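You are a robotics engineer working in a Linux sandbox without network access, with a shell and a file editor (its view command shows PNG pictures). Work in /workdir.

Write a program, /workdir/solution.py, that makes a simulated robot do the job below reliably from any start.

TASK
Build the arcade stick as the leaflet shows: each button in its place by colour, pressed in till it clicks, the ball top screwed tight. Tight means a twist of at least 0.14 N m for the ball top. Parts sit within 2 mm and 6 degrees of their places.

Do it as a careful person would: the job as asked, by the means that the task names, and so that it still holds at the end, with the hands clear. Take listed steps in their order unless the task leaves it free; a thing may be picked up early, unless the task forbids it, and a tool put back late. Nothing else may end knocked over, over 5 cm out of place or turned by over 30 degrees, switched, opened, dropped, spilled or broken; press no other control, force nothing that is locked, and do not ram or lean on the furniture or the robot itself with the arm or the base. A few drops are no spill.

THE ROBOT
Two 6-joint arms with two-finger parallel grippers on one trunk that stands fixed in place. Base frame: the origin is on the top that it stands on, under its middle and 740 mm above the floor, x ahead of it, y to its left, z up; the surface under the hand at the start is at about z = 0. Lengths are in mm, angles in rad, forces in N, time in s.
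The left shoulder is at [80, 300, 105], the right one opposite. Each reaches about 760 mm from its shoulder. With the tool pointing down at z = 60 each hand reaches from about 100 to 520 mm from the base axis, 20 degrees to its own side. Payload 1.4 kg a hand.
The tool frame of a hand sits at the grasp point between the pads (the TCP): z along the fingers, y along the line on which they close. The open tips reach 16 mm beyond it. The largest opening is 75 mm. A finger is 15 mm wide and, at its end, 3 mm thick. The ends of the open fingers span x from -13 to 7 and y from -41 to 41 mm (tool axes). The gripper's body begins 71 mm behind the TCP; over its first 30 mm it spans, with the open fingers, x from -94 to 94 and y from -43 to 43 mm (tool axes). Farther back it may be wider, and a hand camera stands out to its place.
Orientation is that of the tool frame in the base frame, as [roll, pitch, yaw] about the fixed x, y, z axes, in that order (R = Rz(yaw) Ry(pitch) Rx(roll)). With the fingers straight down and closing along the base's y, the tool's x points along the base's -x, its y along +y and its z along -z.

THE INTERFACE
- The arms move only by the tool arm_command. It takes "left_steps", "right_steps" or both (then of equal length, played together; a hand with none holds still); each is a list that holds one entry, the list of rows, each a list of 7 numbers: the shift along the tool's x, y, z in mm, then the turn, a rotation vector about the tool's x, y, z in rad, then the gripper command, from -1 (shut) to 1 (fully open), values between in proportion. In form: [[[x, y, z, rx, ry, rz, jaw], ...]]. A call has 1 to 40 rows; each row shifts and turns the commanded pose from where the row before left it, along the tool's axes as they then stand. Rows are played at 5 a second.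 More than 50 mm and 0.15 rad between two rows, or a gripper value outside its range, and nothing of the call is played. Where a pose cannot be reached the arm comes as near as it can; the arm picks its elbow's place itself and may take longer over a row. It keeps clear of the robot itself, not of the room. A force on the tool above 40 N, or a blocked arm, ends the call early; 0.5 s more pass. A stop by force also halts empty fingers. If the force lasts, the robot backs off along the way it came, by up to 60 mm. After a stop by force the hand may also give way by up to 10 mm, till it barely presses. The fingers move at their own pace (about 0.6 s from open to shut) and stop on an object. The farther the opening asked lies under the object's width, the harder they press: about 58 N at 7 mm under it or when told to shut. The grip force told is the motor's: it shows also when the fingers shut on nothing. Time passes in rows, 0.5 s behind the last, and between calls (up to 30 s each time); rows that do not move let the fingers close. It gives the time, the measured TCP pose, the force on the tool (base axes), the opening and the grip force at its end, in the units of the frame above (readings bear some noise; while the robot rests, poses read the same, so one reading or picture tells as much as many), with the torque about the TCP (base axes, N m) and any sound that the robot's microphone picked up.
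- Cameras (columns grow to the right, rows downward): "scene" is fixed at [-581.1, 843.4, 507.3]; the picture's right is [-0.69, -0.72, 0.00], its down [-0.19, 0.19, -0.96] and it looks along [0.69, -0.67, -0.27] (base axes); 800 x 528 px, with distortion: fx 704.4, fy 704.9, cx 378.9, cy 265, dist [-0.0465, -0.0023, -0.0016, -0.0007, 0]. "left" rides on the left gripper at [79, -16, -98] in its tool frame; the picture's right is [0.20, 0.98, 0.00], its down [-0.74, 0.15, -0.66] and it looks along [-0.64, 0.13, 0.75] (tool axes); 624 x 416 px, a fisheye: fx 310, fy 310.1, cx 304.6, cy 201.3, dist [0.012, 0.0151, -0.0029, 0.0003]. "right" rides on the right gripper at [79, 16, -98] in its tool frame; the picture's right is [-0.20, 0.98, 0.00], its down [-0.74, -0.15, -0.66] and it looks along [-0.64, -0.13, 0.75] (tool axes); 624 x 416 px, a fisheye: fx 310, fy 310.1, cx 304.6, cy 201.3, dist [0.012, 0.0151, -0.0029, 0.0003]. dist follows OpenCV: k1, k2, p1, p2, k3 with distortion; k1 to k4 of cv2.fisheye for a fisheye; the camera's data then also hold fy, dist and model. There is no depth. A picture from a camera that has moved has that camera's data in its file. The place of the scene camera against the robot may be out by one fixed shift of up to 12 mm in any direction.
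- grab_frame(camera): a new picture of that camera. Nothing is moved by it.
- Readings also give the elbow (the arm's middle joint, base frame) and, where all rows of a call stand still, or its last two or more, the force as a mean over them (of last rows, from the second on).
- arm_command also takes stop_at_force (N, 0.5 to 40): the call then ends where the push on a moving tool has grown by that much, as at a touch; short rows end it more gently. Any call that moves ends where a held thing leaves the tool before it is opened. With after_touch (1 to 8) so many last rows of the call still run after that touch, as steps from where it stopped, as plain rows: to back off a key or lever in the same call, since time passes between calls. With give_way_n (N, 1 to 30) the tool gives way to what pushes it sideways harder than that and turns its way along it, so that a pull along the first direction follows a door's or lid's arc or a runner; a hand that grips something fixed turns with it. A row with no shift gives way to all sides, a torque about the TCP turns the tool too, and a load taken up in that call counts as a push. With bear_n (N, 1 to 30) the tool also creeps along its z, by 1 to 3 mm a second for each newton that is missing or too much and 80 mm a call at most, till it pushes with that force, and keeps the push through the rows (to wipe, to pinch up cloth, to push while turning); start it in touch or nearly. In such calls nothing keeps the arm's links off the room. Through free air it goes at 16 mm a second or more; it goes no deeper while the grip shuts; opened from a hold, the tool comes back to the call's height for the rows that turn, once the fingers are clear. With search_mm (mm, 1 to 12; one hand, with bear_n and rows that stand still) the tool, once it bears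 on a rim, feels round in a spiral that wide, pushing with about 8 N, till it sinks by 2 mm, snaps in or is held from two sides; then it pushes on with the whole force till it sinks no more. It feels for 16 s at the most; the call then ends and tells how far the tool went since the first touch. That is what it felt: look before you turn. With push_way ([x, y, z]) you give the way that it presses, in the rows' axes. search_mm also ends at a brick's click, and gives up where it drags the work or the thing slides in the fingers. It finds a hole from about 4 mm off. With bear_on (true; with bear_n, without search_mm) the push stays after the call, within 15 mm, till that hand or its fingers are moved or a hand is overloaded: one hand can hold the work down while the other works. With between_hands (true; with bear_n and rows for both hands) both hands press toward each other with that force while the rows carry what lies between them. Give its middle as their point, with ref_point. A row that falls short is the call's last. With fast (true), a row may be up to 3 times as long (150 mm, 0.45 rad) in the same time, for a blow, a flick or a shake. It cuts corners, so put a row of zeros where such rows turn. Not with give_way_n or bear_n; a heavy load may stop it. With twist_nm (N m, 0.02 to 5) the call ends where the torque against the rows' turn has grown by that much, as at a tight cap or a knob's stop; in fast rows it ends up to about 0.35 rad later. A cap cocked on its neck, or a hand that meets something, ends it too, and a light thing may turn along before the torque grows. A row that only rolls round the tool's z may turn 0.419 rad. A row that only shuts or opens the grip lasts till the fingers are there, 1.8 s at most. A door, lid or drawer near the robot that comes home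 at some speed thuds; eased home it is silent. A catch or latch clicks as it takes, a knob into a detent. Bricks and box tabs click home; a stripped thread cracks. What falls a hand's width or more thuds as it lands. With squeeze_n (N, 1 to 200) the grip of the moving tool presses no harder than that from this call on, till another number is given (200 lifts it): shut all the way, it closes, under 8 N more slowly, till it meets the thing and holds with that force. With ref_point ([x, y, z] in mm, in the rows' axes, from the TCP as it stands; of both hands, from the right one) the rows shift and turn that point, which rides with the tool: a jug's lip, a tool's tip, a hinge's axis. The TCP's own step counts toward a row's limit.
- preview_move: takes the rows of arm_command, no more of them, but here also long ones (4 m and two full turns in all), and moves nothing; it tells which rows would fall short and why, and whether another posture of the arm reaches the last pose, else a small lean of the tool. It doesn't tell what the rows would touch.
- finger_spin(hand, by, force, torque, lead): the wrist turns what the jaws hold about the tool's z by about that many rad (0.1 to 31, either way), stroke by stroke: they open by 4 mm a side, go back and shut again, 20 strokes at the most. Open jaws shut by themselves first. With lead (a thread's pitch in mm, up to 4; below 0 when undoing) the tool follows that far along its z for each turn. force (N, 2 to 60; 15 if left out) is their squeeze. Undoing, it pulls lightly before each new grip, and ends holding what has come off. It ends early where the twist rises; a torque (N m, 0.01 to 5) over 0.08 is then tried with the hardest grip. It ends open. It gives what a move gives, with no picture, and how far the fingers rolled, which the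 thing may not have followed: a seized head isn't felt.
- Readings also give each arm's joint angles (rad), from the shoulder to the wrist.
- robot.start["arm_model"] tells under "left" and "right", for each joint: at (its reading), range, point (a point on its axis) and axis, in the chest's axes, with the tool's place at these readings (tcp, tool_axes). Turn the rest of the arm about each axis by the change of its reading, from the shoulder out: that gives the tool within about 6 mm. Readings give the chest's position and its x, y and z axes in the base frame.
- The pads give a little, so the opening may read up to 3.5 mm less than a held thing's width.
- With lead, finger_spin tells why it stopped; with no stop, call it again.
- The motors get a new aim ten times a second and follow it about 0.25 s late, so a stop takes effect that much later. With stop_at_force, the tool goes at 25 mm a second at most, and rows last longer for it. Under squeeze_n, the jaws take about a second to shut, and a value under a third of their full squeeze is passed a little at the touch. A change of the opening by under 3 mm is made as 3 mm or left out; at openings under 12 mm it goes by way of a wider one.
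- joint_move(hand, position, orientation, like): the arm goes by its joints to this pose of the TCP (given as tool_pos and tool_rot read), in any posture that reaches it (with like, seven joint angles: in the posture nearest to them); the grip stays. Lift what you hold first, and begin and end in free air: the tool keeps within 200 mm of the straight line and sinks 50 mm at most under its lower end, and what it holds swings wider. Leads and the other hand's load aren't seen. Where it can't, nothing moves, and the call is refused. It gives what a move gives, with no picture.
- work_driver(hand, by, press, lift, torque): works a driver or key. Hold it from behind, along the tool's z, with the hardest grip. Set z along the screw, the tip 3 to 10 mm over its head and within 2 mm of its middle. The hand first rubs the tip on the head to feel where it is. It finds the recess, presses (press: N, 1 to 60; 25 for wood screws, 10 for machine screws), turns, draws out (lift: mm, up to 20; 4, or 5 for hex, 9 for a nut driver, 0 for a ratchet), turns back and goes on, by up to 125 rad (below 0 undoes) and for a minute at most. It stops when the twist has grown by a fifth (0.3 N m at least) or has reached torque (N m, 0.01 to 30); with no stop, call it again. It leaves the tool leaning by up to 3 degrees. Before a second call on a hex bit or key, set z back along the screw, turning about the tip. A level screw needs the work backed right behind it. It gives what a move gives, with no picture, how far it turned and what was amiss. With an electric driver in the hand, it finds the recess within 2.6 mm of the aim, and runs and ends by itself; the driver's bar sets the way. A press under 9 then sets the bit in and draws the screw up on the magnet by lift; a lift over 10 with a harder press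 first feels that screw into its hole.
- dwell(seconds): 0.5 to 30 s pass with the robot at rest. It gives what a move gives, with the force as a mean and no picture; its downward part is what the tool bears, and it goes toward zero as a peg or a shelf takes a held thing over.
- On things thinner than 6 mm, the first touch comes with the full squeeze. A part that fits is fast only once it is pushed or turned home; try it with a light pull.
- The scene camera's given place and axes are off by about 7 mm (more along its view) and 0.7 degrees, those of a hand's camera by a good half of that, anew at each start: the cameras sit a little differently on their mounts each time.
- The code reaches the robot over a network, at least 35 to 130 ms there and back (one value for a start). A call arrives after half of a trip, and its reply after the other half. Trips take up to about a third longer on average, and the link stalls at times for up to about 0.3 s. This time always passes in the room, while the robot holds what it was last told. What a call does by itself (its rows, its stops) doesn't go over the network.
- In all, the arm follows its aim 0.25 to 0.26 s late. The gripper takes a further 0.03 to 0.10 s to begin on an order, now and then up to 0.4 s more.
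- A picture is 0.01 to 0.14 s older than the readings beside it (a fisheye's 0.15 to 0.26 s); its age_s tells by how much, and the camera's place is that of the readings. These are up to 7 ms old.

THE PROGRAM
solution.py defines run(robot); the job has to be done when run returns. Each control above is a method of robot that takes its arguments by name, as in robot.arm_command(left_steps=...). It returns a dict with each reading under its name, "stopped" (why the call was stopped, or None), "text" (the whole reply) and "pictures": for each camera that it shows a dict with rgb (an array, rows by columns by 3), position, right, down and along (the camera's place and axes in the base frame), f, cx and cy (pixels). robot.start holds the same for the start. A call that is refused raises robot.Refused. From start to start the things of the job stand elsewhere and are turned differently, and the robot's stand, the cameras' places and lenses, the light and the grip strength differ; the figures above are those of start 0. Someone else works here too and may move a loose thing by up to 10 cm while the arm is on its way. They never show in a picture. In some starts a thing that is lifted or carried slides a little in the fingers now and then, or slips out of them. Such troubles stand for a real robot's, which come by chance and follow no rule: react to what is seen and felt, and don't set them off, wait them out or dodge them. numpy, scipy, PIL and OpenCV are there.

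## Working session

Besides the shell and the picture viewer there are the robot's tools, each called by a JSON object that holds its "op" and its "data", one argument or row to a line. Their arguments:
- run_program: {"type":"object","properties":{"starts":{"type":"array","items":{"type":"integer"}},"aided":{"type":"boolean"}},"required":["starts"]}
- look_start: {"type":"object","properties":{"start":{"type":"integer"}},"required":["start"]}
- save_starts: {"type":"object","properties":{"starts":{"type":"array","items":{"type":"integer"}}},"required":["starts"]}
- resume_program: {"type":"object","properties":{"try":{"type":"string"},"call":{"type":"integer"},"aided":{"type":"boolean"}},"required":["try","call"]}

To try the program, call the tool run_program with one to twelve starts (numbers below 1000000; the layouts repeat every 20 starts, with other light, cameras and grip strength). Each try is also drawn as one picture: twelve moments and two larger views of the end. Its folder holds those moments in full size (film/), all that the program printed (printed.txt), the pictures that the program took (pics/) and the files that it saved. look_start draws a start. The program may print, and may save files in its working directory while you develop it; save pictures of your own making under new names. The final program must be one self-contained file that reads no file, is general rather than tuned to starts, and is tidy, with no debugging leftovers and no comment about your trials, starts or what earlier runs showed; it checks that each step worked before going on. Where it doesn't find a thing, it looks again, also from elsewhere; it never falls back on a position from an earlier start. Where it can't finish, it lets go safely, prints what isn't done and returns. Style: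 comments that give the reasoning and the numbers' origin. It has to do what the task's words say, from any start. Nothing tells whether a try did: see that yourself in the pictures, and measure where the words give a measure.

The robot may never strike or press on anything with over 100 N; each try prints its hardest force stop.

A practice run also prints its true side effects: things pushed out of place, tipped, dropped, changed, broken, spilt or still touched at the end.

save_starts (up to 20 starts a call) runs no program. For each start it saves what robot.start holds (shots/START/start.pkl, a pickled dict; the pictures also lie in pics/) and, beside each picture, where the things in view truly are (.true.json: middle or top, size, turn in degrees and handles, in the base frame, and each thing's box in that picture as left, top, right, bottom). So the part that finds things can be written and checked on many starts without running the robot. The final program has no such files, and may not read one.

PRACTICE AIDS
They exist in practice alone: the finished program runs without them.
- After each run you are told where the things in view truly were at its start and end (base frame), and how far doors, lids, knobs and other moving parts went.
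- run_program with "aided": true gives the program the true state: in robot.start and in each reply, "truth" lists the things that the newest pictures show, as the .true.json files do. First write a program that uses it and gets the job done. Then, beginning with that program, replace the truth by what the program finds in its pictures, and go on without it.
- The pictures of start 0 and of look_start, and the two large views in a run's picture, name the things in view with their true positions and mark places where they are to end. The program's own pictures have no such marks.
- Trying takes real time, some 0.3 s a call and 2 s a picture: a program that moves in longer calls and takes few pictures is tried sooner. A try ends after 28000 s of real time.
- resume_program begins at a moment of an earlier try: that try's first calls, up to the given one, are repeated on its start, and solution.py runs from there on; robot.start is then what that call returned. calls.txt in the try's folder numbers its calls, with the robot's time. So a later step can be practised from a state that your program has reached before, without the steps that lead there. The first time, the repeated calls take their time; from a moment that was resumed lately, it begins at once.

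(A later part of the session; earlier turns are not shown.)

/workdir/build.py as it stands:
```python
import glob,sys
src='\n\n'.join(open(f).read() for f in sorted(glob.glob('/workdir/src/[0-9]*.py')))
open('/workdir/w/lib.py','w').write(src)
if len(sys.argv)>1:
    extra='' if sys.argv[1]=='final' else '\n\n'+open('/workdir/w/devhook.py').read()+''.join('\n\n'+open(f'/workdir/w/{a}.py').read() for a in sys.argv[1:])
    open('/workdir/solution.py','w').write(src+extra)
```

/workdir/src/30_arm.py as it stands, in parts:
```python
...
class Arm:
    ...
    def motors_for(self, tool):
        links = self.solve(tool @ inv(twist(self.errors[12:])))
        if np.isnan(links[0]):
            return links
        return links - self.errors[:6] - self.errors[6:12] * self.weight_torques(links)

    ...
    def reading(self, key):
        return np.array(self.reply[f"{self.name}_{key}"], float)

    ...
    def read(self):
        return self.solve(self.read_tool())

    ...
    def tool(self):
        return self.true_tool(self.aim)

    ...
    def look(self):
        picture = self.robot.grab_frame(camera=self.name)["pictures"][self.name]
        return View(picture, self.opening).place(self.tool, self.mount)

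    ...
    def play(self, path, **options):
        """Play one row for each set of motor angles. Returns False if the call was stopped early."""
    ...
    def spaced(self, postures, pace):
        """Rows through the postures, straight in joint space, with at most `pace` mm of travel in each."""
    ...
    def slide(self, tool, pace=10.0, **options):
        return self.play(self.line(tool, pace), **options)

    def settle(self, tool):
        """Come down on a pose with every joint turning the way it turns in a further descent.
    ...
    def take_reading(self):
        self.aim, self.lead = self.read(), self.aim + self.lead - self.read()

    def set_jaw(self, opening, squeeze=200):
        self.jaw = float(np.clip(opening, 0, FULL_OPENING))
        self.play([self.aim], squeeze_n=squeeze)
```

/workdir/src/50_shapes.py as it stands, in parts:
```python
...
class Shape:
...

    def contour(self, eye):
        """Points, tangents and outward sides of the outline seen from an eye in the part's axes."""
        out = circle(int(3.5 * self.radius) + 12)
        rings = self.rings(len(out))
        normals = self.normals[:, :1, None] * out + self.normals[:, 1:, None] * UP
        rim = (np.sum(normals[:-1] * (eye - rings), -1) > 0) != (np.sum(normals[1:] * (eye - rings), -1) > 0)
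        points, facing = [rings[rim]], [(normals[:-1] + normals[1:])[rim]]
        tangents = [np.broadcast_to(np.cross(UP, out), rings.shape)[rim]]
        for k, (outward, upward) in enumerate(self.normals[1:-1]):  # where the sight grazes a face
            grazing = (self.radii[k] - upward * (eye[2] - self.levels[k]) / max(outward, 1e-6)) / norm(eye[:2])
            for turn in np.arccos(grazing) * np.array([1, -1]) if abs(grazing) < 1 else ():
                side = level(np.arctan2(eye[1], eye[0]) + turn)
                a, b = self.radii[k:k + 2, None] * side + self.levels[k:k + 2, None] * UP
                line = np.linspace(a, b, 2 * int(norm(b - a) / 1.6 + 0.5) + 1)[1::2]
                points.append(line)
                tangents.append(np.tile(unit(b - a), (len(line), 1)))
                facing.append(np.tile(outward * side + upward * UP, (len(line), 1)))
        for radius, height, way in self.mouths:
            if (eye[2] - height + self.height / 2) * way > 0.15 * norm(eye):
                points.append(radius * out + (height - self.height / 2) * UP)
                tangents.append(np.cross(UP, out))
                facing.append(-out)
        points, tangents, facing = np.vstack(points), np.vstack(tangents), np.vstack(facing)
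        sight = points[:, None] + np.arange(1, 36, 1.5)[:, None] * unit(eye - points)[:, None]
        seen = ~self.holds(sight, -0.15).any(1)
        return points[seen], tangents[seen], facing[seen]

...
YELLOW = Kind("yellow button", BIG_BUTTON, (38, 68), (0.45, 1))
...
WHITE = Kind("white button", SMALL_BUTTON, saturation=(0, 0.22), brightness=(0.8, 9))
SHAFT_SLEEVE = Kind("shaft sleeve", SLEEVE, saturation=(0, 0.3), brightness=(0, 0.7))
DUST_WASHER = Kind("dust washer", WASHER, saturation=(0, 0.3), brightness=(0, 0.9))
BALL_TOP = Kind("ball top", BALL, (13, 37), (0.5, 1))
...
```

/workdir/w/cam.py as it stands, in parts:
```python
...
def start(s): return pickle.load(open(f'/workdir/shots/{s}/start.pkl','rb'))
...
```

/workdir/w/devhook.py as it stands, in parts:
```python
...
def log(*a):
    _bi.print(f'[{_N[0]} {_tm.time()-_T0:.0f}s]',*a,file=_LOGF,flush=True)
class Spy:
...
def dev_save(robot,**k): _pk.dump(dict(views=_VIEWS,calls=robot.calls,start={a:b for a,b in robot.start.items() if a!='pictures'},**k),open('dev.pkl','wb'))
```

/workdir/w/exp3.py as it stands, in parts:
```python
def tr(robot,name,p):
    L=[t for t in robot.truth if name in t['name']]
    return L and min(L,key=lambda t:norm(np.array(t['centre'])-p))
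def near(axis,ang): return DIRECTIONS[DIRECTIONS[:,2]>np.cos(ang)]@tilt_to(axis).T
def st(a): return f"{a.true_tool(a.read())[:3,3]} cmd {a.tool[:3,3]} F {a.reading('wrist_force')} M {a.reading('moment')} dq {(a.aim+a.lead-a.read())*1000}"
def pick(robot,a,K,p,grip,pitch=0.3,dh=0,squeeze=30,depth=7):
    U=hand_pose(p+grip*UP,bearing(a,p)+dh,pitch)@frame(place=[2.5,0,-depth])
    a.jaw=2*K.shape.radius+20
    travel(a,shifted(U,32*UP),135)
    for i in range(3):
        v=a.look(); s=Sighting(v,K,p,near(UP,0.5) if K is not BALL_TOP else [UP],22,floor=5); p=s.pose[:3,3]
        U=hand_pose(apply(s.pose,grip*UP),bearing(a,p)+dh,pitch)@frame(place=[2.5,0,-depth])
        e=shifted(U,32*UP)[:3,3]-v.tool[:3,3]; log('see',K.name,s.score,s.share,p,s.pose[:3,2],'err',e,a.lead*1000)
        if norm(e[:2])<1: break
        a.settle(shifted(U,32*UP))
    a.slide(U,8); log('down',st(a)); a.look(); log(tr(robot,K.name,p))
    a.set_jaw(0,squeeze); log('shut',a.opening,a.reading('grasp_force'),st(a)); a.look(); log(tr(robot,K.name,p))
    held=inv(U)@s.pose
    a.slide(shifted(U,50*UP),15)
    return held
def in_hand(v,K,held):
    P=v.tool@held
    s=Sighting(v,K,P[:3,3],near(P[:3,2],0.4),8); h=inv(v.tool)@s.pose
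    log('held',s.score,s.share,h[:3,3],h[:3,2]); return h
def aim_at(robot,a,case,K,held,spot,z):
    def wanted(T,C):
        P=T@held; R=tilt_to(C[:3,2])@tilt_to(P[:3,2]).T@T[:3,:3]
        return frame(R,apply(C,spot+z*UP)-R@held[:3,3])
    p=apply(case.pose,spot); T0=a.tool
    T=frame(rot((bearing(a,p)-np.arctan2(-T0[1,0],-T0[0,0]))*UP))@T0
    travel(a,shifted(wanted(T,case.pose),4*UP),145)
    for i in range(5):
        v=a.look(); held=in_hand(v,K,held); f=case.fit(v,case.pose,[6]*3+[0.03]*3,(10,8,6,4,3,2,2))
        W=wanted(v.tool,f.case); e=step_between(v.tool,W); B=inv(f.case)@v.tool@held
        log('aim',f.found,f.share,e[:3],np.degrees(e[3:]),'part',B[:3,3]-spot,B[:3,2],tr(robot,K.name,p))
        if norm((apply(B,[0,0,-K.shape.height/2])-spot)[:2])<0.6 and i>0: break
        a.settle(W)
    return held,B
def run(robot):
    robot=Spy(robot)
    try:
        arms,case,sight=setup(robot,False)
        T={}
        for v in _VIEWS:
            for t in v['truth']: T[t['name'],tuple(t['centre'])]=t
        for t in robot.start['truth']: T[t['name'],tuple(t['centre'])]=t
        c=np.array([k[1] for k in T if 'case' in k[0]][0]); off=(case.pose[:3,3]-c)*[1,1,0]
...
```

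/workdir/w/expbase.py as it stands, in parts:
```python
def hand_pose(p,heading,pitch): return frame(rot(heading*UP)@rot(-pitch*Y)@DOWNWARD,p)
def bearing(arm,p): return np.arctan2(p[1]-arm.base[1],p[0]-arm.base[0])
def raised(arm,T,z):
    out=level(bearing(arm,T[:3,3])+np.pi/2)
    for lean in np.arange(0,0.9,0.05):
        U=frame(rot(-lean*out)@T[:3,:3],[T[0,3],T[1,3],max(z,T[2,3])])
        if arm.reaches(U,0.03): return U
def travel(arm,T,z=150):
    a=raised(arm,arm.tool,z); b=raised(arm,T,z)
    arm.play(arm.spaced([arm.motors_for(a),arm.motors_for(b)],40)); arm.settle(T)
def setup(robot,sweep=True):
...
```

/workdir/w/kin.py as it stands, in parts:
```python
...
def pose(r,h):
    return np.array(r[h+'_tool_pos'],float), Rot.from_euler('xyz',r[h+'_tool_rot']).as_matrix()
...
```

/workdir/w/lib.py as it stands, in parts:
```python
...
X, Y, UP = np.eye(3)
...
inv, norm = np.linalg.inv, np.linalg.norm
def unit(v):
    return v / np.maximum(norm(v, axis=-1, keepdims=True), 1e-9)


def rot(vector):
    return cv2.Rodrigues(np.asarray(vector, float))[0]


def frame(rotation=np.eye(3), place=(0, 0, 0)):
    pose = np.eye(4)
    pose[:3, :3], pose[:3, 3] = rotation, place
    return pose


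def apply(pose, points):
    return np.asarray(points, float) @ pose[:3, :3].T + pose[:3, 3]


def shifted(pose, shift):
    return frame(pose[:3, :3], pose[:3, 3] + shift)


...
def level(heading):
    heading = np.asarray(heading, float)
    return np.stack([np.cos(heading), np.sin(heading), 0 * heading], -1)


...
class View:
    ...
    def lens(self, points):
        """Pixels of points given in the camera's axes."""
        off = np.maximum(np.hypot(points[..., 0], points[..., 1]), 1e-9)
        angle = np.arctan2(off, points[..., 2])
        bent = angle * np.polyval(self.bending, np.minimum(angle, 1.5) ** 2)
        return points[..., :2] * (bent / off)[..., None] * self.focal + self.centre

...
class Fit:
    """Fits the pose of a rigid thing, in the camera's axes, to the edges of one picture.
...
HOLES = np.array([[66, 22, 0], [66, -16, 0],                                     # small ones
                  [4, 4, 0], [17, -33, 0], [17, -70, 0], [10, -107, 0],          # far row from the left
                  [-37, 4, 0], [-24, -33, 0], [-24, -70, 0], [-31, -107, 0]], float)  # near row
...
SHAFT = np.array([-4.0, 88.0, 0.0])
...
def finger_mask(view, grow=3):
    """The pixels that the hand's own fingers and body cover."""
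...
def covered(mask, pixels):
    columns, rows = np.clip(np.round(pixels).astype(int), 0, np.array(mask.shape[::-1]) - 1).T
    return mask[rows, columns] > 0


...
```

View /workdir/w/a.png

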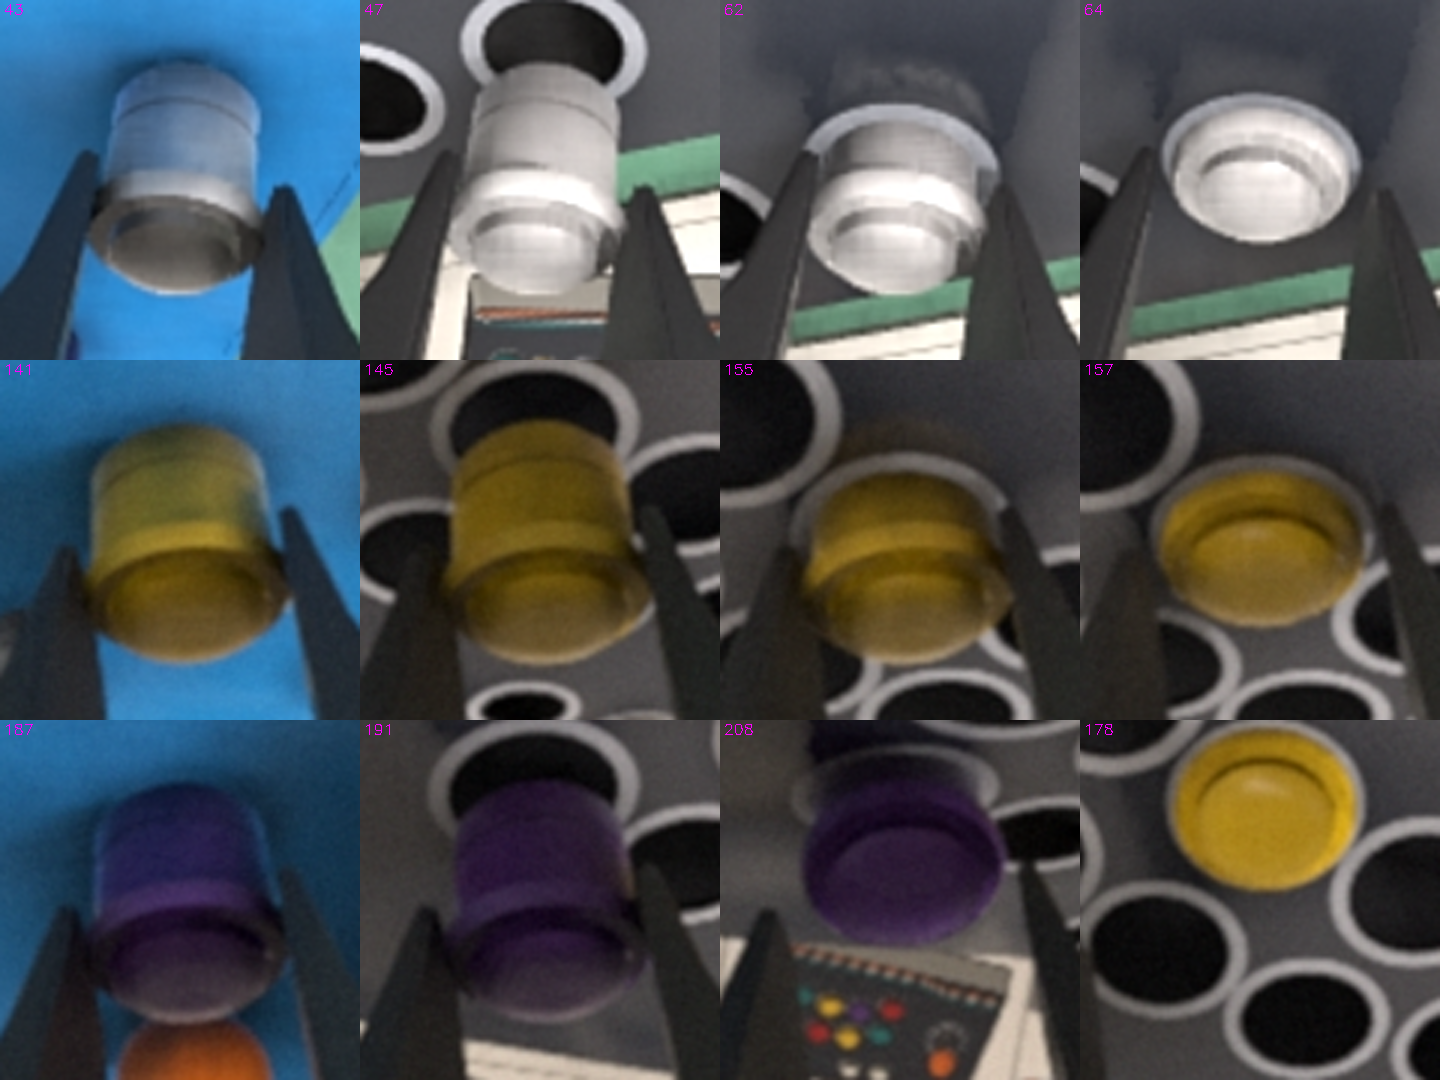

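View /workdir/w/b.png

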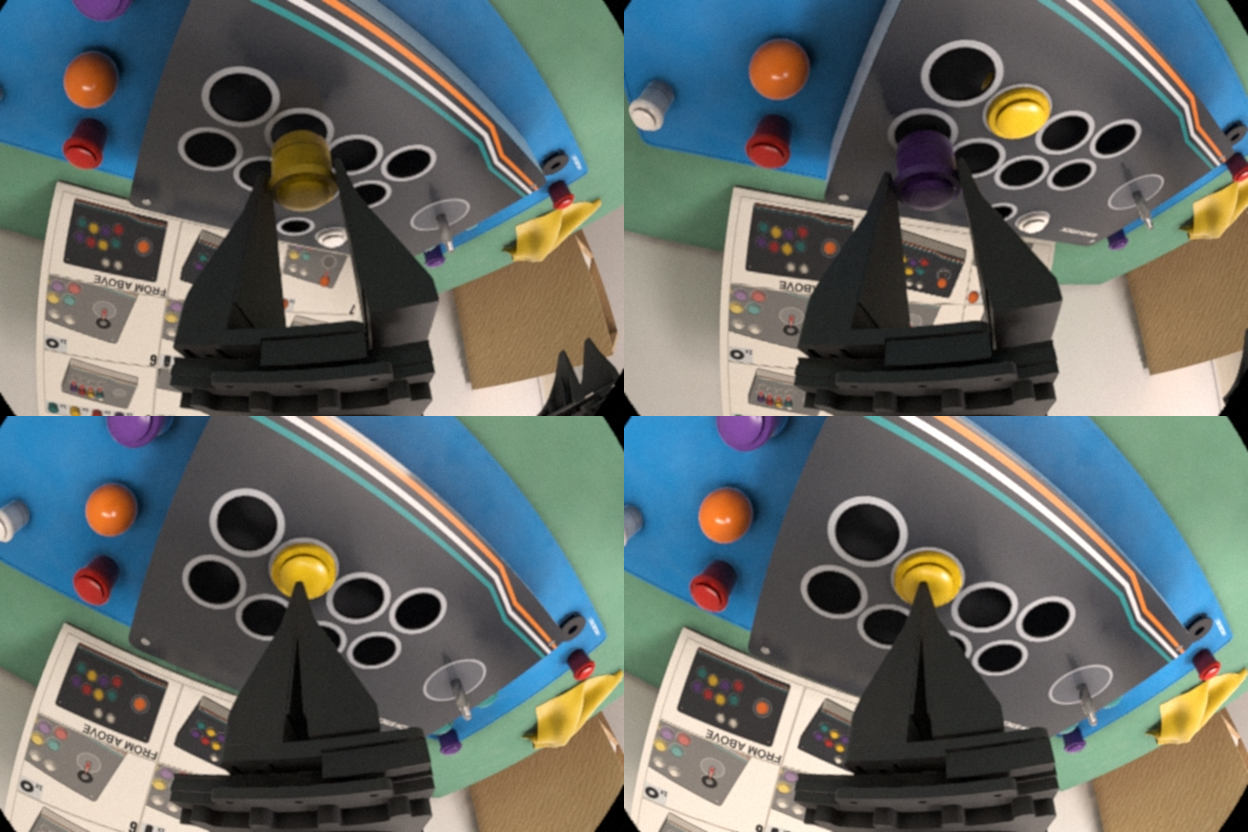

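```bash
cd /workdir && python3 - <<'E'
s=open('src/50_shapes.py').read()
s=s.replace('''    def contour(self, eye):
        """Points, tangents and outward sides of the outline seen from an eye in the part's axes."""''','''    def contour(self, eye, outer=False):
        """Points, tangents and outward sides of the edges seen from an eye in the part's axes."""''')
s=s.replace('''        sight = points[:, None] + np.arange(1, 36, 1.5)[:, None] * unit(eye - points)[:, None]
''','''        sight = points[:, None] + np.arange(-35 if outer else 1, 36, 1.5)[:, None] * unit(eye - points)[:, None]
''')
open('src/50_shapes.py','w').write(s)
s=open('src/30_arm.py').read()
s=s.replace('''        self.aim, self.lead = self.read(), self.aim + self.lead - self.read()
''','''        self.aim, self.lead = self.read(), self.aim + self.lead - self.read()
        if np.abs(self.lead).max() > 0.035:  # more than friction explains: the robot has set the command anew
            self.lead = np.zeros(6)
''')
open('src/30_arm.py','w').write(s)
s=open('w/exp3.py').read()
a=s[:s.index('def run(robot)')]
a=a[:a.index('def in_hand')]+'''def in_hand(v,K,held):
    S=K.shape; m=finger_mask(v,2)
    def edges(P):
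        p,t,f=S.contour(inv(P)[:3,3],True); px=v.lens(apply(P,p)); u=~covered(m,px)
        return p[u],t[u],f[u],differing
    z=held[:3,2]; x=unit(np.cross(Y,z)); G=frame(np.c_[x,np.cross(z,x),z],held[:3,3]*[1,0,1])
    f=Fit(v,edges,inv(v.pose)@v.tool@G,[1.0,.6,2,.01,.01,.01],(5,4,3,2,2,2)); h=inv(v.tool)@v.pose@f.pose
    log('held',f.found,round(f.share,2),held[:3,3],h[:3,3],held[:3,2],h[:3,2]); return h
'''+a[a.index('def aim_at'):]
a=a.replace("def aim_at(robot,a,case,K,held,spot,z):","def aim_at(robot,a,case,K,held,spot,z,dh=0):\n    held0=held").replace("held=in_hand(v,K,held)","held=in_hand(v,K,held0)").replace("rot((bearing(a,p)-","rot((bearing(a,p)+dh-").replace("4*UP),145)","4*UP),150)")
a=a.replace("near(UP,0.5) if K is not BALL_TOP else [UP],22,floor=5); p=s.pose[:3,3]","near(UP,0.5) if K is not BALL_TOP else [UP],30,floor=5 if K is not DUST_WASHER else 11); p=s.pose[:3,3]\n        if K is BALL_TOP or s.pose[2,2]>0.995: s.pose[:3,:3]=np.eye(3)")
open('w/exph.py','w').write(a)
E
cat > w/exp4.py <<'E'
def watch(a,case):
    s=apply(case.pose,SHAFT); b=bearing(a,s); p=s-level(b)*150; p[2]=135
    a.jaw=75; travel(a,hand_pose(p,b,0.5),150)
def park(a): a.play(a.spaced([a.motors_for(raised(a,a.tool,150)),np.array([a.side*0.5,0.0,1.3,1.45,0,0])],40))
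def run(robot):
    robot=Spy(robot)
    try:
        arms,case,sight=setup(robot,False); L,R=arms
        T={}
        for v in _VIEWS:
            for t in v['truth']: T[t['name'],tuple(t['centre'])]=t
        for t in robot.start['truth']: T[t['name'],tuple(t['centre'])]=t
        c=np.array([k[1] for k in T if 'case' in k[0]][0]); off=(case.pose[:3,3]-c)*[1,1,0]
        def where(K,a): return np.array([k[1] for k in T if K.name in k[0] and (k[1][1]-c[1])*a.side>0][0])+off
        if c[1]>0:
          for a,K,hole in ((R,YELLOW,8),(R,WHITE,1)):
            robot.tag=K.name
            held=pick(robot,a,K,where(K,a),10.3)
            held,B=aim_at(robot,a,case,K,held,HOLES[hole],16+4)
            T0=a.tool; z0=B[2,3]-16; b=bearing(a,T0[:3,3])
            for o in ((2,0),(-2,0),(0,2),(0,-2),(3.5,0),(-3.5,0),(0,3.5),(0,-5),(0,0)):
                T1=shifted(T0,o[0]*level(b)+o[1]*level(b+np.pi/2)); a.settle(T1); in_hand(a.look(),K,held); log('OFFSET',o,tr(robot,K.name,T0[:3,3]))
                T2=shifted(T1,-(z0+7)*UP); a.slide(T2,2); log('in',st(a)); a.look(); t=tr(robot,K.name,T0[:3,3]); log(t)
                if t['centre'][2]>69:
                    a.play([a.motors_for(shifted(T2,min(k,17-k,5)*level(k*np.pi/4))) for k in range(1,18)]); log('wiggled',st(a)); a.look(); log(tr(robot,K.name,T0[:3,3]))
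                if o!=(0,0): a.slide(shifted(T1,4*UP))
            a.set_jaw(2*K.shape.radius+6); a.look(); log(tr(robot,K.name,T0[:3,3])); a.slide(shifted(T0,5*UP))
        else:
          watch(R,case); robot.tag='shaft'; R.look(); a=L
          for K,grip,dep in ((SHAFT_SLEEVE,6,(-1,3,7,11,15,19,23,28)),(DUST_WASHER,0,(-1,3,7,11,15,19,23))):
            robot.tag=K.name
            held=pick(robot,a,K,where(K,a),grip,pitch=0.3 if grip else 0.2,dh=0 if grip else 0.5,depth=7 if grip else 11,squeeze=20)
            held,B=aim_at(robot,a,case,K,held,SHAFT+35*UP,K.shape.height/2+4); R.look()
            T0=a.tool; z0=B[2,3]-35-K.shape.height/2
            for d in dep:
                T2=shifted(T0,-(z0+d)*UP); a.slide(T2,2); log('in',d,st(a)); R.look(); log(tr(robot,K.name,T0[:3,3]))
                if d==15: a.play([a.motors_for(shifted(T2,min(k,17-k,3)*level(k*np.pi/4))) for k in range(1,18)]); log('wiggled',st(a)); a.look(); R.look(); log(tr(robot,K.name,T0[:3,3]))
            a.look(); a.set_jaw(2*K.shape.radius+10); a.slide(shifted(T0,15*UP)); a.look(); R.look(); log(tr(robot,K.name,T0[:3,3]))
          watch(L,case); a=R; K=BALL_TOP; robot.tag=K.name
          held=pick(robot,a,K,where(K,a),0,pitch=0.5,dh=0.6,depth=5)
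          held,B=aim_at(robot,a,case,K,held,SHAFT+35*UP,17+4); L.look()
          T0=a.tool; z0=B[2,3]-35-17
          for d in (0,3,6,9):
                T2=shifted(T0,-(z0+d)*UP); a.slide(T2,2); log('in',d,st(a)); L.look(); log(tr(robot,K.name,T0[:3,3]))
          piv=frame(place=(T2@held)[:3,3])
          def at(t,dz=0): return a.motors_for(shifted(piv@frame(rot(t*UP))@inv(piv)@T2,dz*UP))
          a.play([at(t) for t in np.linspace(0,-0.7,7)]); log('turn',st(a)); L.look(); log(tr(robot,K.name,T0[:3,3]))
          for k in range(30):
              a.set_jaw(46); a.play([at(t,5-0.1*k) for t in np.linspace(-0.7,0.7,12)]); a.set_jaw(0,12)
              a.play([at(t,-0.1*k) for t in np.linspace(0.7,-0.7,12)]); log('turn',k,st(a),a.opening); L.look(); log(tr(robot,K.name,T0[:3,3]))
              if a.opening<20 or abs(a.reading('moment')[2])>0.25: break
          a.set_jaw(46); a.slide(shifted(a.tool,30*UP)); a.look(); L.look()
    except Exception: log(_tb.format_exc()); print(_tb.format_exc())
    dev_save(robot,case=case.pose)
E
python3 build.py expbase exph exp4
```

```text
(no output)
```

{"op": "run_program", "data": {
  "starts": [1,13],
  "aided": true
}}

```text
start 1: the program ran to its end; ended at 186 s after 156 calls; force stops 0; side effects: none; picture: runs/008_start1/film.png
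truly, at the start (base frame, mm): shaft sleeve middle [386.0, 276.0, 17.0], turned -178.0 degrees; dust washer middle [245.0, 206.0, 12.0], turned -90.0 degrees; teal button middle [430.0, 176.0, 20.0], turned -90.0 degrees; yellow button middle [390.0, -298.0, 20.0], turned 45.0 degrees; red button middle [276.0, 310.0, 19.0], turned 74.0 degrees; purple button middle [305.0, -204.0, 20.0], turned -90.0 degrees; red button middle [483.0, -193.0, 20.0], turned -102.0 degrees; purple button middle [484.0, 312.0, 19.0], turned -74.0 degrees; yellow button middle [289.0, -273.0, 20.0], turned -135.0 degrees; teal button middle [363.0, 185.0, 20.0], turned 14.0 degrees; small white button middle [403.0, 240.0, 20.0], turned -20.0 degrees; small white button middle [530.0, -286.0, 16.0], turned 120.0 degrees; ball top middle [370.0, -204.0, 21.0], turned -90.0 degrees; microfibre cloth middle [335.0, 462.0, 15.0], its own corners [[419.0, 430.0, 9.0], [357.0, 485.0, 1.0], [215.0, 510.0, 1.0], [357.0, 359.0, 1.0]], 26% lying open; arcade stick case middle [350.0, -14.0, 48.0], turned -90.0 degrees; arcade kit mat middle [350.0, -14.0, 7.0], turned -90.0 degrees
truly, at the end (base frame, mm): shaft sleeve middle [346.0, 74.0, 69.0], turned 139.0 degrees; dust washer middle [346.0, 74.0, 57.0], turned -132.0 degrees; teal button middle [430.0, 176.0, 20.0], turned -90.0 degrees; yellow button middle [390.0, -298.0, 20.0], turned 45.0 degrees; red button middle [276.0, 311.0, 19.0], turned 74.0 degrees; purple button middle [305.0, -204.0, 20.0], turned -90.0 degrees; red button middle [483.0, -193.0, 20.0], turned -102.0 degrees; purple button middle [484.0, 312.0, 19.0], turned -74.0 degrees; yellow button middle [289.0, -273.0, 20.0], turned -135.0 degrees; teal button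 middle [363.0, 185.0, 20.0], turned 14.0 degrees; small white button middle [403.0, 240.0, 20.0], turned -20.0 degrees; small white button middle [530.0, -286.0, 16.0], turned 120.0 degrees; ball top middle [420.0, 112.0, 72.0], turned 51.0 degrees; arcade stick case middle [350.0, -14.0, 48.0], turned -90.0 degrees; arcade kit mat middle [350.0, -14.0, 7.0], turned -90.0 degrees; arcade stick leaflet middle [621.0, 3.0, 133.0], turned -89.0 degrees

start 13: the program ran to its end; ended at 255 s after 192 calls; force stops 0; side effects: none; picture: runs/008_start13/film.png
truly, at the start (base frame, mm): shaft sleeve middle [324.0, 203.0, 17.0], turned 26.0 degrees; dust washer middle [245.0, 256.0, 12.0], turned -90.0 degrees; teal button middle [430.0, 226.0, 20.0], turned -90.0 degrees; yellow button middle [370.0, -219.0, 20.0], turned -90.0 degrees; red button middle [261.0, 331.0, 20.0], turned 11.0 degrees; purple button middle [305.0, -154.0, 20.0], turned -90.0 degrees; red button middle [435.0, -154.0, 20.0], turned -90.0 degrees; purple button middle [468.0, 304.0, 20.0], turned -100.0 degrees; yellow button middle [249.0, -248.0, 20.0], turned -90.0 degrees; teal button middle [365.0, 226.0, 20.0], turned -90.0 degrees; small white button middle [370.0, 320.0, 20.0], turned -17.0 degrees; small white button middle [421.0, -248.0, 20.0], turned 87.0 degrees; ball top middle [370.0, -154.0, 21.0], turned -90.0 degrees; microfibre cloth middle [335.0, 512.0, 15.0], its own corners [[419.0, 480.0, 9.0], [357.0, 535.0, 1.0], [215.0, 560.0, 1.0], [357.0, 409.0, 1.0]], 26% lying open; arcade stick case middle [350.0, 36.0, 48.0], turned -90.0 degrees; arcade kit mat middle [350.0, 36.0, 7.0], turned -90.0 degrees
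truly, at the end (base frame, mm): shaft sleeve middle [324.0, 203.0, 17.0], turned 26.0 degrees; dust washer middle [245.0, 256.0, 12.0], turned -90.0 degrees; teal button middle [430.0, 226.0, 20.0], turned -90.0 degrees; yellow button middle [327.0, -34.0, 49.0], turned -43.0 degrees; red button middle [261.0, 331.0, 20.0], turned 11.0 degrees; purple button middle [305.0, -154.0, 20.0], turned -90.0 degrees; red button middle [435.0, -154.0, 20.0], turned -90.0 degrees; purple button middle [468.0, 304.0, 20.0], turned -100.0 degrees; yellow button middle [249.0, -248.0, 20.0], turned -90.0 degrees; teal button middle [365.0, 226.0, 20.0], turned -90.0 degrees; small white button middle [370.0, 320.0, 20.0], turned -17.0 degrees; small white button middle [416.0, 20.0, 49.0], turned 121.0 degrees; ball top middle [370.0, -154.0, 21.0], turned -90.0 degrees; arcade stick case middle [351.0, 37.0, 48.0], turned -90.0 degrees; arcade kit mat middle [350.0, 36.0, 7.0], turned -90.0 degrees; arcade stick leaflet middle [625.0, 18.0, 133.0], turned -90.0 degrees
```

```bash
cd /workdir && cat > w/show.sh <<'E'
sed -n "/${2:-see}/,\$p" /workdir/runs/$1/dev.txt | sed "s/'name': //; s/'size': [^]]*\], //; s/, 'foot.*//; s/ dq .*//; s/^\[\([0-9]*\) [0-9]*s\]/\1/; s/  */ /g; s/\.0\([],]\)/\1/g" | cut -c1-200
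E
sh w/show.sh 008_start13 | grep -v -e held -e see | sed 's/ M .*//; s/.*button., .centre.://' | paste -sd' ' | sed 's/ cmd / c/g' | fold -w 220; echo; sh w/show.sh 008_start1
```

```text
40 down [ 356.78 -213.02 37.95] c[ 356.94 -213.57 37.57] F [0.3 0.7 0.3]  [370, -219, 20], 'yaw': -90, 'tilt': 0 42 shut 32.2 26.3 [ 356.78 -212.62 37.27] c[ 356.94 -213.57 37.57] F [-0.2 0.1 0.2]  [370, -219, 20], 'yaw'
: -90, 'tilt': 0  [329, -32, 77], 'yaw': -59, 'tilt': 1  [326, -32, 74], 'yaw': -60, 'tilt': 1  [329, -31, 72], 'yaw': -60, 'tilt': 1  [329, -32, 72], 'yaw': -60, 'tilt': 1  [330, -31, 72], 'yaw': -60, 'tilt': 1 56 in [3
16.88 -31.57 87.6 ] c[318.03 -31.47 79.34] F [-1.9 -3.2 19.8]  [330, -31, 72], 'yaw': -60, 'tilt': 1 58 wiggled [317.19 -31.56 86.85] c[317.98 -31.45 79.27] F [-2.2 -2.4 18.2]  [330, -31, 72], 'yaw': -60, 'tilt': 2  [328
, -34, 74], 'yaw': -59, 'tilt': 2 63 in [314.16 -34.85 78.14] c[315.26 -34.35 79.34] F [1. 1.5 0.4]  [326, -34, 61], 'yaw': -60, 'tilt': 1  [327, -31, 72], 'yaw': -60, 'tilt': 1 68 in [313.79 -32.94 85.98] c[315.2 -31.53
 79.34] F [-2. -2.7 17.1]  [327, -32, 71], 'yaw': -60, 'tilt': 4 70 wiggled [310.85 -36.82 80.7 ] c[315.15 -31.5 79.27] F [-4.1 -3.8 6.6]  [325, -36, 65], 'yaw': -59, 'tilt': 14  [332, -32, 76], 'yaw': -58, 'tilt': 15 75
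 in [317.99 -33.44 85.53] c[318.08 -34.3 79.34] F [-3.3 -2.4 14.9]  [332, -31, 72], 'yaw': -59, 'tilt': 16 77 wiggled [318.18 -31.67 84.32] c[318.04 -34.28 79.27] F [-1.3 -1.7 16.1]  [332, -30, 72], 'yaw': -59, 'tilt': 1
3  [332, -29, 76], 'yaw': -59, 'tilt': 12 82 in [317.97 -30.15 84.95] c[319.07 -30.39 79.34] F [-0.7 -2.4 15.9]  [332, -29, 72], 'yaw': -59, 'tilt': 13 84 wiggled [317.56 -30.09 84.58] c[319.02 -30.37 79.27] F [-1.5 -1.6
 17. ]  [332, -29, 72], 'yaw': -59, 'tilt': 13  [328, -34, 75], 'yaw': -58, 'tilt': 13 89 in [314.09 -35.52 83.99] c[314.22 -35.43 79.34] F [ 0.3 -0.5 11. ]  [328, -34, 71], 'yaw': -59, 'tilt': 13 91 wiggled [311.02 -35.
59 78.88] c[314.17 -35.41 79.27] F [-1.2 -1.8 -1.1]  [325, -35, 65], 'yaw': -59, 'tilt': 11  [327, -30, 77], 'yaw': -59, 'tilt': 12 96 in [313.46 -31.57 83.77] c[314.12 -30.49 79.34] F [-2.6 -2.6 16.3]  [328, -30, 71], '
yaw': -59, 'tilt': 13 98 wiggled [311.8 -33.77 81.96] c[314.07 -30.47 79.27] F [-2.2 -4.1 10.9]  [327, -32, 70], 'yaw': -58, 'tilt': 19  [335, -35, 76], 'yaw': -58, 'tilt': 20 103 in [323.03 -31.99 84.26] c[320.25 -36.38
 79.34] F [-0.8 -1.5 12. ]  [338, -32, 72], 'yaw': -58, 'tilt': 9 105 wiggled [323.42 -31.98 84.26] c[320.2 -36.35 79.27] F [-2.3 -1.9 10.4]  [338, -32, 72], 'yaw': -59, 'tilt': 8  [329, -33, 76], 'yaw': -58, 'tilt': 8 1
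10 in [315.57 -33.7 83.15] c[316.64 -32.91 79.34] F [-1.2 -0.3 11.8]  [329, -33, 71], 'yaw': -58, 'tilt': 8 112 wiggled [315.19 -33.51 83.21] c[316.59 -32.89 79.27] F [-1.2 -1.4 10.9]  [329, -33, 71], 'yaw': -59, 'tilt':
 8  [327, -34, 49], 'yaw': -43, 'tilt': 0 124 down [ 409.33 -240.45 39.69] c[ 408.59 -240.1 38.24] F [0.6 0. 0.6]  [421, -248, 20], 'yaw': 87, 'tilt': 0 126 shut 26.0 29.9 [ 409.11 -239.67 38.93] c[ 408.59 -240.1 38.24] 
F [0.5 0.9 2.7]  [421, -248, 20], 'yaw': 87, 'tilt': 0  [415, 20, 73], 'yaw': 121, 'tilt': 1  [419, 22, 72], 'yaw': 121, 'tilt': 1  [418, 22, 73], 'yaw': 121, 'tilt': 0  [420, 23, 72], 'yaw': 121, 'tilt': 0 138 in [407.9
3 25.6 90.84] c[408.61 25.75 82.69] F [-0.1 -0.4 11.1]  [420, 23, 72], 'yaw': 121, 'tilt': 0 140 wiggled [408.16 25.82 90.9 ] c[408.59 25.79 82.67] F [ 0.1 -0.6 10.9]  [420, 23, 72], 'yaw': 121, 'tilt': 0  [417, 20, 74],
 'yaw': 121, 'tilt': 1 145 in [405.61 22.91 81.34] c[405.69 23.02 82.69] F [2.7 3.1 0. ]  [417, 20, 61], 'yaw': 121, 'tilt': 1  [417, 23, 73], 'yaw': 121, 'tilt': 0 150 in [404.97 24.17 83.24] c[405.79 25.85 82.69] F [1.
1 1.3 0.7]  [417, 21, 63], 'yaw': 121, 'tilt': 1  [420, 20, 74], 'yaw': 121, 'tilt': 0 155 in [408.69 22.73 90.39] c[408.52 22.92 82.69] F [-0.2 0.4 12.9]  [420, 20, 72], 'yaw': 121, 'tilt': 1 157 wiggled [408.48 23.21 9
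0.4 ] c[408.49 22.97 82.67] F [ 0.7 0. 11.9]  [421, 21, 72], 'yaw': 121, 'tilt': 1  [422, 23, 72], 'yaw': 121, 'tilt': 1 162 in [408.85 27. 90.69] c[409.71 26.77 82.69] F [ 0.2 0.1 10.3]  [422, 23, 72], 'yaw': 121, 'tilt
': 0 164 wiggled [409. 26.9 90.32] c[409.68 26.82 82.67] F [-1.5 -2. 9.6]  [422, 23, 72], 'yaw': 121, 'tilt': 0  [416, 20, 73], 'yaw': 121, 'tilt': 1 169 in [404.68 22.79 83.8 ] c[404.59 21.99 82.69] F [1.8 1.5 0.4]  [41
6, 20, 63], 'yaw': 121, 'tilt': 1  [415, 24, 77], 'yaw': 121, 'tilt': 1 174 in [403.91 26.1 89.91] c[404.76 26.94 82.69] F [-0.9 0.1 13.8]  [416, 24, 72], 'yaw': 121, 'tilt': 1 176 wiggled [403.83 26.8 89.74] c[404.73 26
.98 82.67] F [-0.9 -2.1 14.1]  [416, 24, 72], 'yaw': 121, 'tilt': 1  [422, 18, 72], 'yaw': 121, 'tilt': 1 181 in [410.06 20.53 90.18] c[410.57 20.73 82.69] F [-4.3 -3.9 9. ]  [422, 18, 72], 'yaw': 121, 'tilt': 0 183 wigg
led [410.07 21.12 90.4 ] c[410.54 20.77 82.67] F [ 0. -0.5 13.6]  [422, 18, 72], 'yaw': 121, 'tilt': 1  [419, 21, 72], 'yaw': 122, 'tilt': 1 188 in [405.87 23.79 82.43] c[407.15 24.38 82.69] F [2. 2.7 0.7]  [417, 21, 62]
, 'yaw': 121, 'tilt': 2  [416, 20, 49], 'yaw': 121, 'tilt': 0

38 see shaft sleeve 51.0 0.91 [389.2 281.89 8.73] [0. 0. 1.] err [ 1.57 3.59 -8.83] [-4.35 10.67 -5.1 -5.03 10.23 -7.23]
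40 see shaft sleeve 43.99999999999999 0.84 [388.7 281.55 9.95] [0. 0. 1.] err [0.17 0.16 2.28] [ -1.5 11.5 -10.34 -0.92 6.19 -14.23]
41 down [385.25 282.64 22.78] cmd [384.25 281.8 21.89] F [-0.5 -0.3 0.3] M [-0.03 0.02 0. ]
42 {'shaft sleeve', 'centre': [386, 276, 17], 'yaw': -178, 'tilt': 0
43 shut 11.9 21.4 [385.34 282.73 22.18] cmd [384.25 281.8 21.89] F [0.5 0.1 0.8] M [-0.04 0. 0.01]
44 {'shaft sleeve', 'centre': [385, 278, 18], 'yaw': -174, 'tilt': 1
48 held 20 0.74 [-0.73 0. 12.73] [-0.27 1.12 11.84] [-0.3 0. -0.96] [-0.3 -0. -0.95]
48 aim 680 0.9226594301221167 [ 3.37 -0.22 7.09] [ 0.32 0.34 -0.1 ] part [ 1.05 -0.51 24.3 ] [-0.01 -0. 1. ] {'shaft sleeve', 'centre': [342, 76, 120], 'yaw': 151, 'tilt': 1
50 held 20 0.74 [-0.73 0. 12.73] [-0.27 1.11 11.68] [-0.3 0. -0.96] [-0.3 -0. -0.95]
50 aim 652 0.8980716253443526 [ 0.07 -0.39 -0.74] [-0.15 0.01 0.05] part [ 0.45 0.1 15.81] [0. 0. 1.] {'shaft sleeve', 'centre': [341, 77, 112], 'yaw': 151, 'tilt': 1
52 in -1 [343.2 77. 115.31] cmd [344.69 77.3 114.47] F [ 0.3 0.3 -0.1] M [-0.01 -0.02 -0.02]
53 {'shaft sleeve', 'centre': [340, 77, 111], 'yaw': 151, 'tilt': 1
54 in 3 [343.95 76.44 111.09] cmd [344.69 77.3 110.47] F [0.5 0.4 0.4] M [0.02 0.05 0. ]
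55 {'shaft sleeve', 'centre': [341, 77, 107], 'yaw': 151, 'tilt': 1
56 in 7 [344.31 76.78 108.09] cmd [344.69 77.3 106.47] F [1.2 0.1 3.1] M [0.02 0.03 0.03]
57 {'shaft sleeve', 'centre': [341, 76, 104], 'yaw': 151, 'tilt': 1
58 in 11 [343.89 76.69 106.98] cmd [344.69 77.3 102.47] F [-0.6 0.1 13.8] M [0.02 0.07 0.02]
59 {'shaft sleeve', 'centre': [341, 76, 103], 'yaw': 151, 'tilt': 1
60 in 15 [343.77 76.61 106.17] cmd [344.69 77.3 98.47] F [-1.6 1.3 20.4] M [0.09 0.04 0.03]
61 {'shaft sleeve', 'centre': [341, 76, 103], 'yaw': 151, 'tilt': 0
62 wiggled [344.54 77.51 106.19] cmd [344.7 77.32 98.46] F [-1.5 0.1 18. ] M [ 0.09 0.01 -0.02]
64 {'shaft sleeve', 'centre': [341, 76, 103], 'yaw': 151, 'tilt': 1
65 in 19 [346.53 76.3 96.25] cmd [344.69 77.3 94.47] F [ 0.3 -0.2 3.3] M [0.01 0.01 0. ]
66 {'shaft sleeve', 'centre': [343, 76, 94], 'yaw': 156, 'tilt': 20
67 in 23 [346.61 76.32 94.95] cmd [344.69 77.3 90.47] F [1. 0.5 9.9] M [ 0.13 0.1 -0.01]
68 {'shaft sleeve', 'centre': [343, 76, 93], 'yaw': 156, 'tilt': 19
69 in 28 [347.57 75.87 91.72] cmd [344.69 77.3 85.47] F [-0.4 0.3 11.1] M [0.14 0.12 0.04]
70 {'shaft sleeve', 'centre': [344, 76, 91], 'yaw': 156, 'tilt': 14
75 {'shaft sleeve', 'centre': [346, 74, 69], 'yaw': 144, 'tilt': 0
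78 see dust washer 83.79999999999998 0.930379746835443 [245.11 209.15 11.74] [0. 0. 1.] err [ 0.49 3.58 -0.63] [ 5.18 14.4 -6.29 -5.28 5.84 -16.47]
80 see dust washer 86.8 0.9493670886075949 [245.93 209.45 10.8 ] [0. 0. 1.] err [-0.24 -0.69 -0.98] [ -2.31 12.49 -4.71 -4.54 7.54 -14.33]
81 down [240.66 209.24 21.51] cmd [241.3 209.24 21.08] F [ 0.7 -0.8 10.4] M [0.28 0.07 0.06]
82 {'dust washer', 'centre': [245, 206, 12], 'yaw': -90, 'tilt': 0
83 shut 37.1 16.3 [241.03 210.03 21.6 ] cmd [241.3 209.24 21.08] F [-0.3 0. 8.8] M [0. 0.06 0.01]
84 {'dust washer', 'centre': [245, 207, 12], 'yaw': -90, 'tilt': 0
88 held 48 0.89 [-2.5 0. 11. ] [-1.8 0.18 11.29] [-0.2 0. -0.98] [-0.2 0. -0.98]
88 aim 638 0.9219653179190751 [1.53 0.53 4.77] [-0.07 0.45 0.01] part [ 0.14 -0.8 9.81] [-0.01 0.01 1. ] {'dust washer', 'centre': [345, 74, 102], 'yaw': -131, 'tilt': 0
90 held 47 0.87 [-2.5 0. 11. ] [-1.7 0.22 11.1 ] [-0.2 0. -0.98] [-0.2 0. -0.98]
90 aim 628 0.9088277858176556 [-0.24 -0.23 -0.59] [-0.1 -0.12 0.02] part [0.03 0.25 4.17] [0. 0. 1.] {'dust washer', 'centre': [345, 75, 96], 'yaw': -131, 'tilt': 1
92 in -1 [343.91 78.06 101.8 ] cmd [344.14 77.55 101.72] F [1. 0.1 0.9] M [0.02 0.03 0.02]
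93 {'dust washer', 'centre': [345, 75, 94], 'yaw': -131, 'tilt': 1
94 in 3 [343.87 77.3 98.29] cmd [344.14 77.55 97.72] F [-0.6 0. 0.5] M [-0.02 0.06 0.01]
95 {'dust washer', 'centre': [345, 74, 91], 'yaw': -131, 'tilt': 1
96 in 7 [344.03 76.95 93.68] cmd [344.14 77.55 93.72] F [0.1 0.3 1.1] M [-0.02 0. -0.01]
97 {'dust washer', 'centre': [345, 74, 86], 'yaw': -131, 'tilt': 1
98 in 11 [344.19 76.88 90.48] cmd [344.14 77.55 89.72] F [-0.6 0. 0.1] M [0.02 0.04 0.02]
99 {'dust washer', 'centre': [345, 74, 83], 'yaw': -131, 'tilt': 1
100 in 15 [344.64 77.8 88.49] cmd [344.14 77.55 85.72] F [ 1.5 -0.4 8.7] M [ 0. -0.04 0.03]
101 {'dust washer', 'centre': [346, 74, 81], 'yaw': -131, 'tilt': 5
102 wiggled [344.99 78.11 86.02] cmd [344.14 77.57 85.71] F [ 1.4 -0.9 1.9] M [ 0.04 0.03 -0.02]
104 {'dust washer', 'centre': [346, 74, 78], 'yaw': -132, 'tilt': 19
105 in 19 [344.66 77.84 82.42] cmd [344.14 77.55 81.72] F [ 0.1 -0.8 1.1] M [0.03 0. 0. ]
106 {'dust washer', 'centre': [346, 74, 75], 'yaw': -132, 'tilt': 19
107 in 23 [344.99 78.78 78.33] cmd [344.14 77.55 77.72] F [-0.6 -0.3 0.6] M [0.01 0.02 0.01]
108 {'dust washer', 'centre': [346, 74, 71], 'yaw': -132, 'tilt': 18
113 {'dust washer', 'centre': [346, 74, 57], 'yaw': -132, 'tilt': 0
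118 see ball top 68.00000000000001 0.991304347826087 [ 368.69 -207.77 21.38] [0. 0. 1.] err [-1.79 -3.74 0.81] [ 2.62 6.96 6.14 -16.04 7.18 -6.95]
120 see ball top 69.0 1.0 [ 368.92 -208.07 21.67] [0. 0. 1.] err [-0.07 -0.07 -0.24] [ 5.91 7.61 6.92 -16.95 1.49 -11.97]
121 down [ 365.84 -210.69 25.75] cmd [ 366.02 -211.64 24.85] F [2. 0.4 0. ] M [-0.01 0.04 0.01]
122 {'ball top', 'centre': [370, -204, 21], 'yaw': -90, 'tilt': 0
123 shut 33.6 28.3 [ 366.23 -210.49 24.95] cmd [ 366.02 -211.64 24.85] F [-0.4 -0.1 0.4] M [0.01 0.01 0.01]
124 {'ball top', 'centre': [370, -204, 21], 'yaw': -90, 'tilt': 1
128 held 73 0.81 [-2.5 0. 5. ] [-2.81 0.54 8.14] [-0.48 -0. -0.88] [-0.48 -0. -0.88]
128 aim 351 0.936 [ 2.1 -1.19 -3.65] [-0.33 -0.09 0.18] part [ 1.32 3.52 18.78] [-0. 0.01 1. ] {'ball top', 'centre': [349, 79, 110], 'yaw': -88, 'tilt': 2
130 held 61 0.68 [-2.5 0. 5. ] [-2.86 0.44 7.96] [-0.48 -0. -0.88] [-0.48 0. -0.88]
130 aim 372 0.9393939393939394 [-0.59 0.29 0.7 ] [ 0.26 -0.26 -0.14] part [-0.34 -0.85 21.3 ] [0.01 0. 1. ] {'ball top', 'centre': [348, 75, 112], 'yaw': -88, 'tilt': 2
132 held 83 0.9 [-2.5 0. 5. ] [-3.54 0.18 9.29] [-0.48 -0. -0.88] [-0.48 -0. -0.88]
132 aim 367 0.9386189258312021 [ 0.45 0.27 -1.68] [-0.33 0.2 0.18] part [ 1.01 0.77 19.77] [-0.01 0. 1. ] {'ball top', 'centre': [348, 76, 111], 'yaw': -88, 'tilt': 2
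134 held 81 0.89 [-2.5 0. 5. ] [-3.11 0.41 8.51] [-0.48 -0. -0.88] [-0.48 -0. -0.88]
134 aim 369 0.9389312977099237 [-0.16 -0.43 0.66] [ 0.01 -0. -0. ] part [-0.62 -0.1 21.5 ] [ 0. -0. 1.] {'ball top', 'centre': [347, 75, 113], 'yaw': -88, 'tilt': 2
136 held 58 0.65 [-2.5 0. 5. ] [-2.8 0.36 7.8 ] [-0.48 -0. -0.88] [-0.48 -0. -0.88]
136 aim 370 0.9414758269720102 [-0.14 -0.08 0.65] [ 0.03 0.12 -0.01] part [-0.32 -0.28 21.51] [-0. -0. 1.] {'ball top', 'centre': [348, 76, 112], 'yaw': -88, 'tilt': 2
138 in 0 [343.12 68.71 114.75] cmd [342.94 69.05 114.34] F [1.3 2.3 1.7] M [-0.04 0.03 -0.04]
139 {'ball top', 'centre': [348, 75, 108], 'yaw': -88, 'tilt': 2
140 in 3 [343.29 68.98 113.75] cmd [342.94 69.05 111.34] F [0.5 1.4 3.7] M [-0.04 -0.01 -0.02]
141 {'ball top', 'centre': [348, 76, 108], 'yaw': -88, 'tilt': 1
142 in 6 [343.45 70.07 113.45] cmd [342.94 69.05 108.34] F [0.1 0.7 5.7] M [-0.06 0.02 -0.01]
143 {'ball top', 'centre': [349, 76, 108], 'yaw': -88, 'tilt': 1
144 in 9 [343.22 70.24 112.56] cmd [342.94 69.05 105.34] F [-0.8 -1.1 8.6] M [-0.08 0. 0.01]
145 {'ball top', 'centre': [349, 77, 108], 'yaw': -88, 'tilt': 1
146 turn [345.94 77.98 111.69] cmd [340.45 72.5 105.35] F [-0.5 -2.5 0.4] M [ 0.05 -0.07 0. ]
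147 {'ball top', 'centre': [356, 78, 106], 'yaw': -128, 'tilt': 1
151 turn 0 [340.95 72.4 108.41] cmd [340.45 72.5 105.35] F [-1.4 -4.2 -0.4] M [ 0.02 0.01 -0.02]
152 {'ball top', 'centre': [420, 112, 72], 'yaw': 51, 'tilt': 113
```

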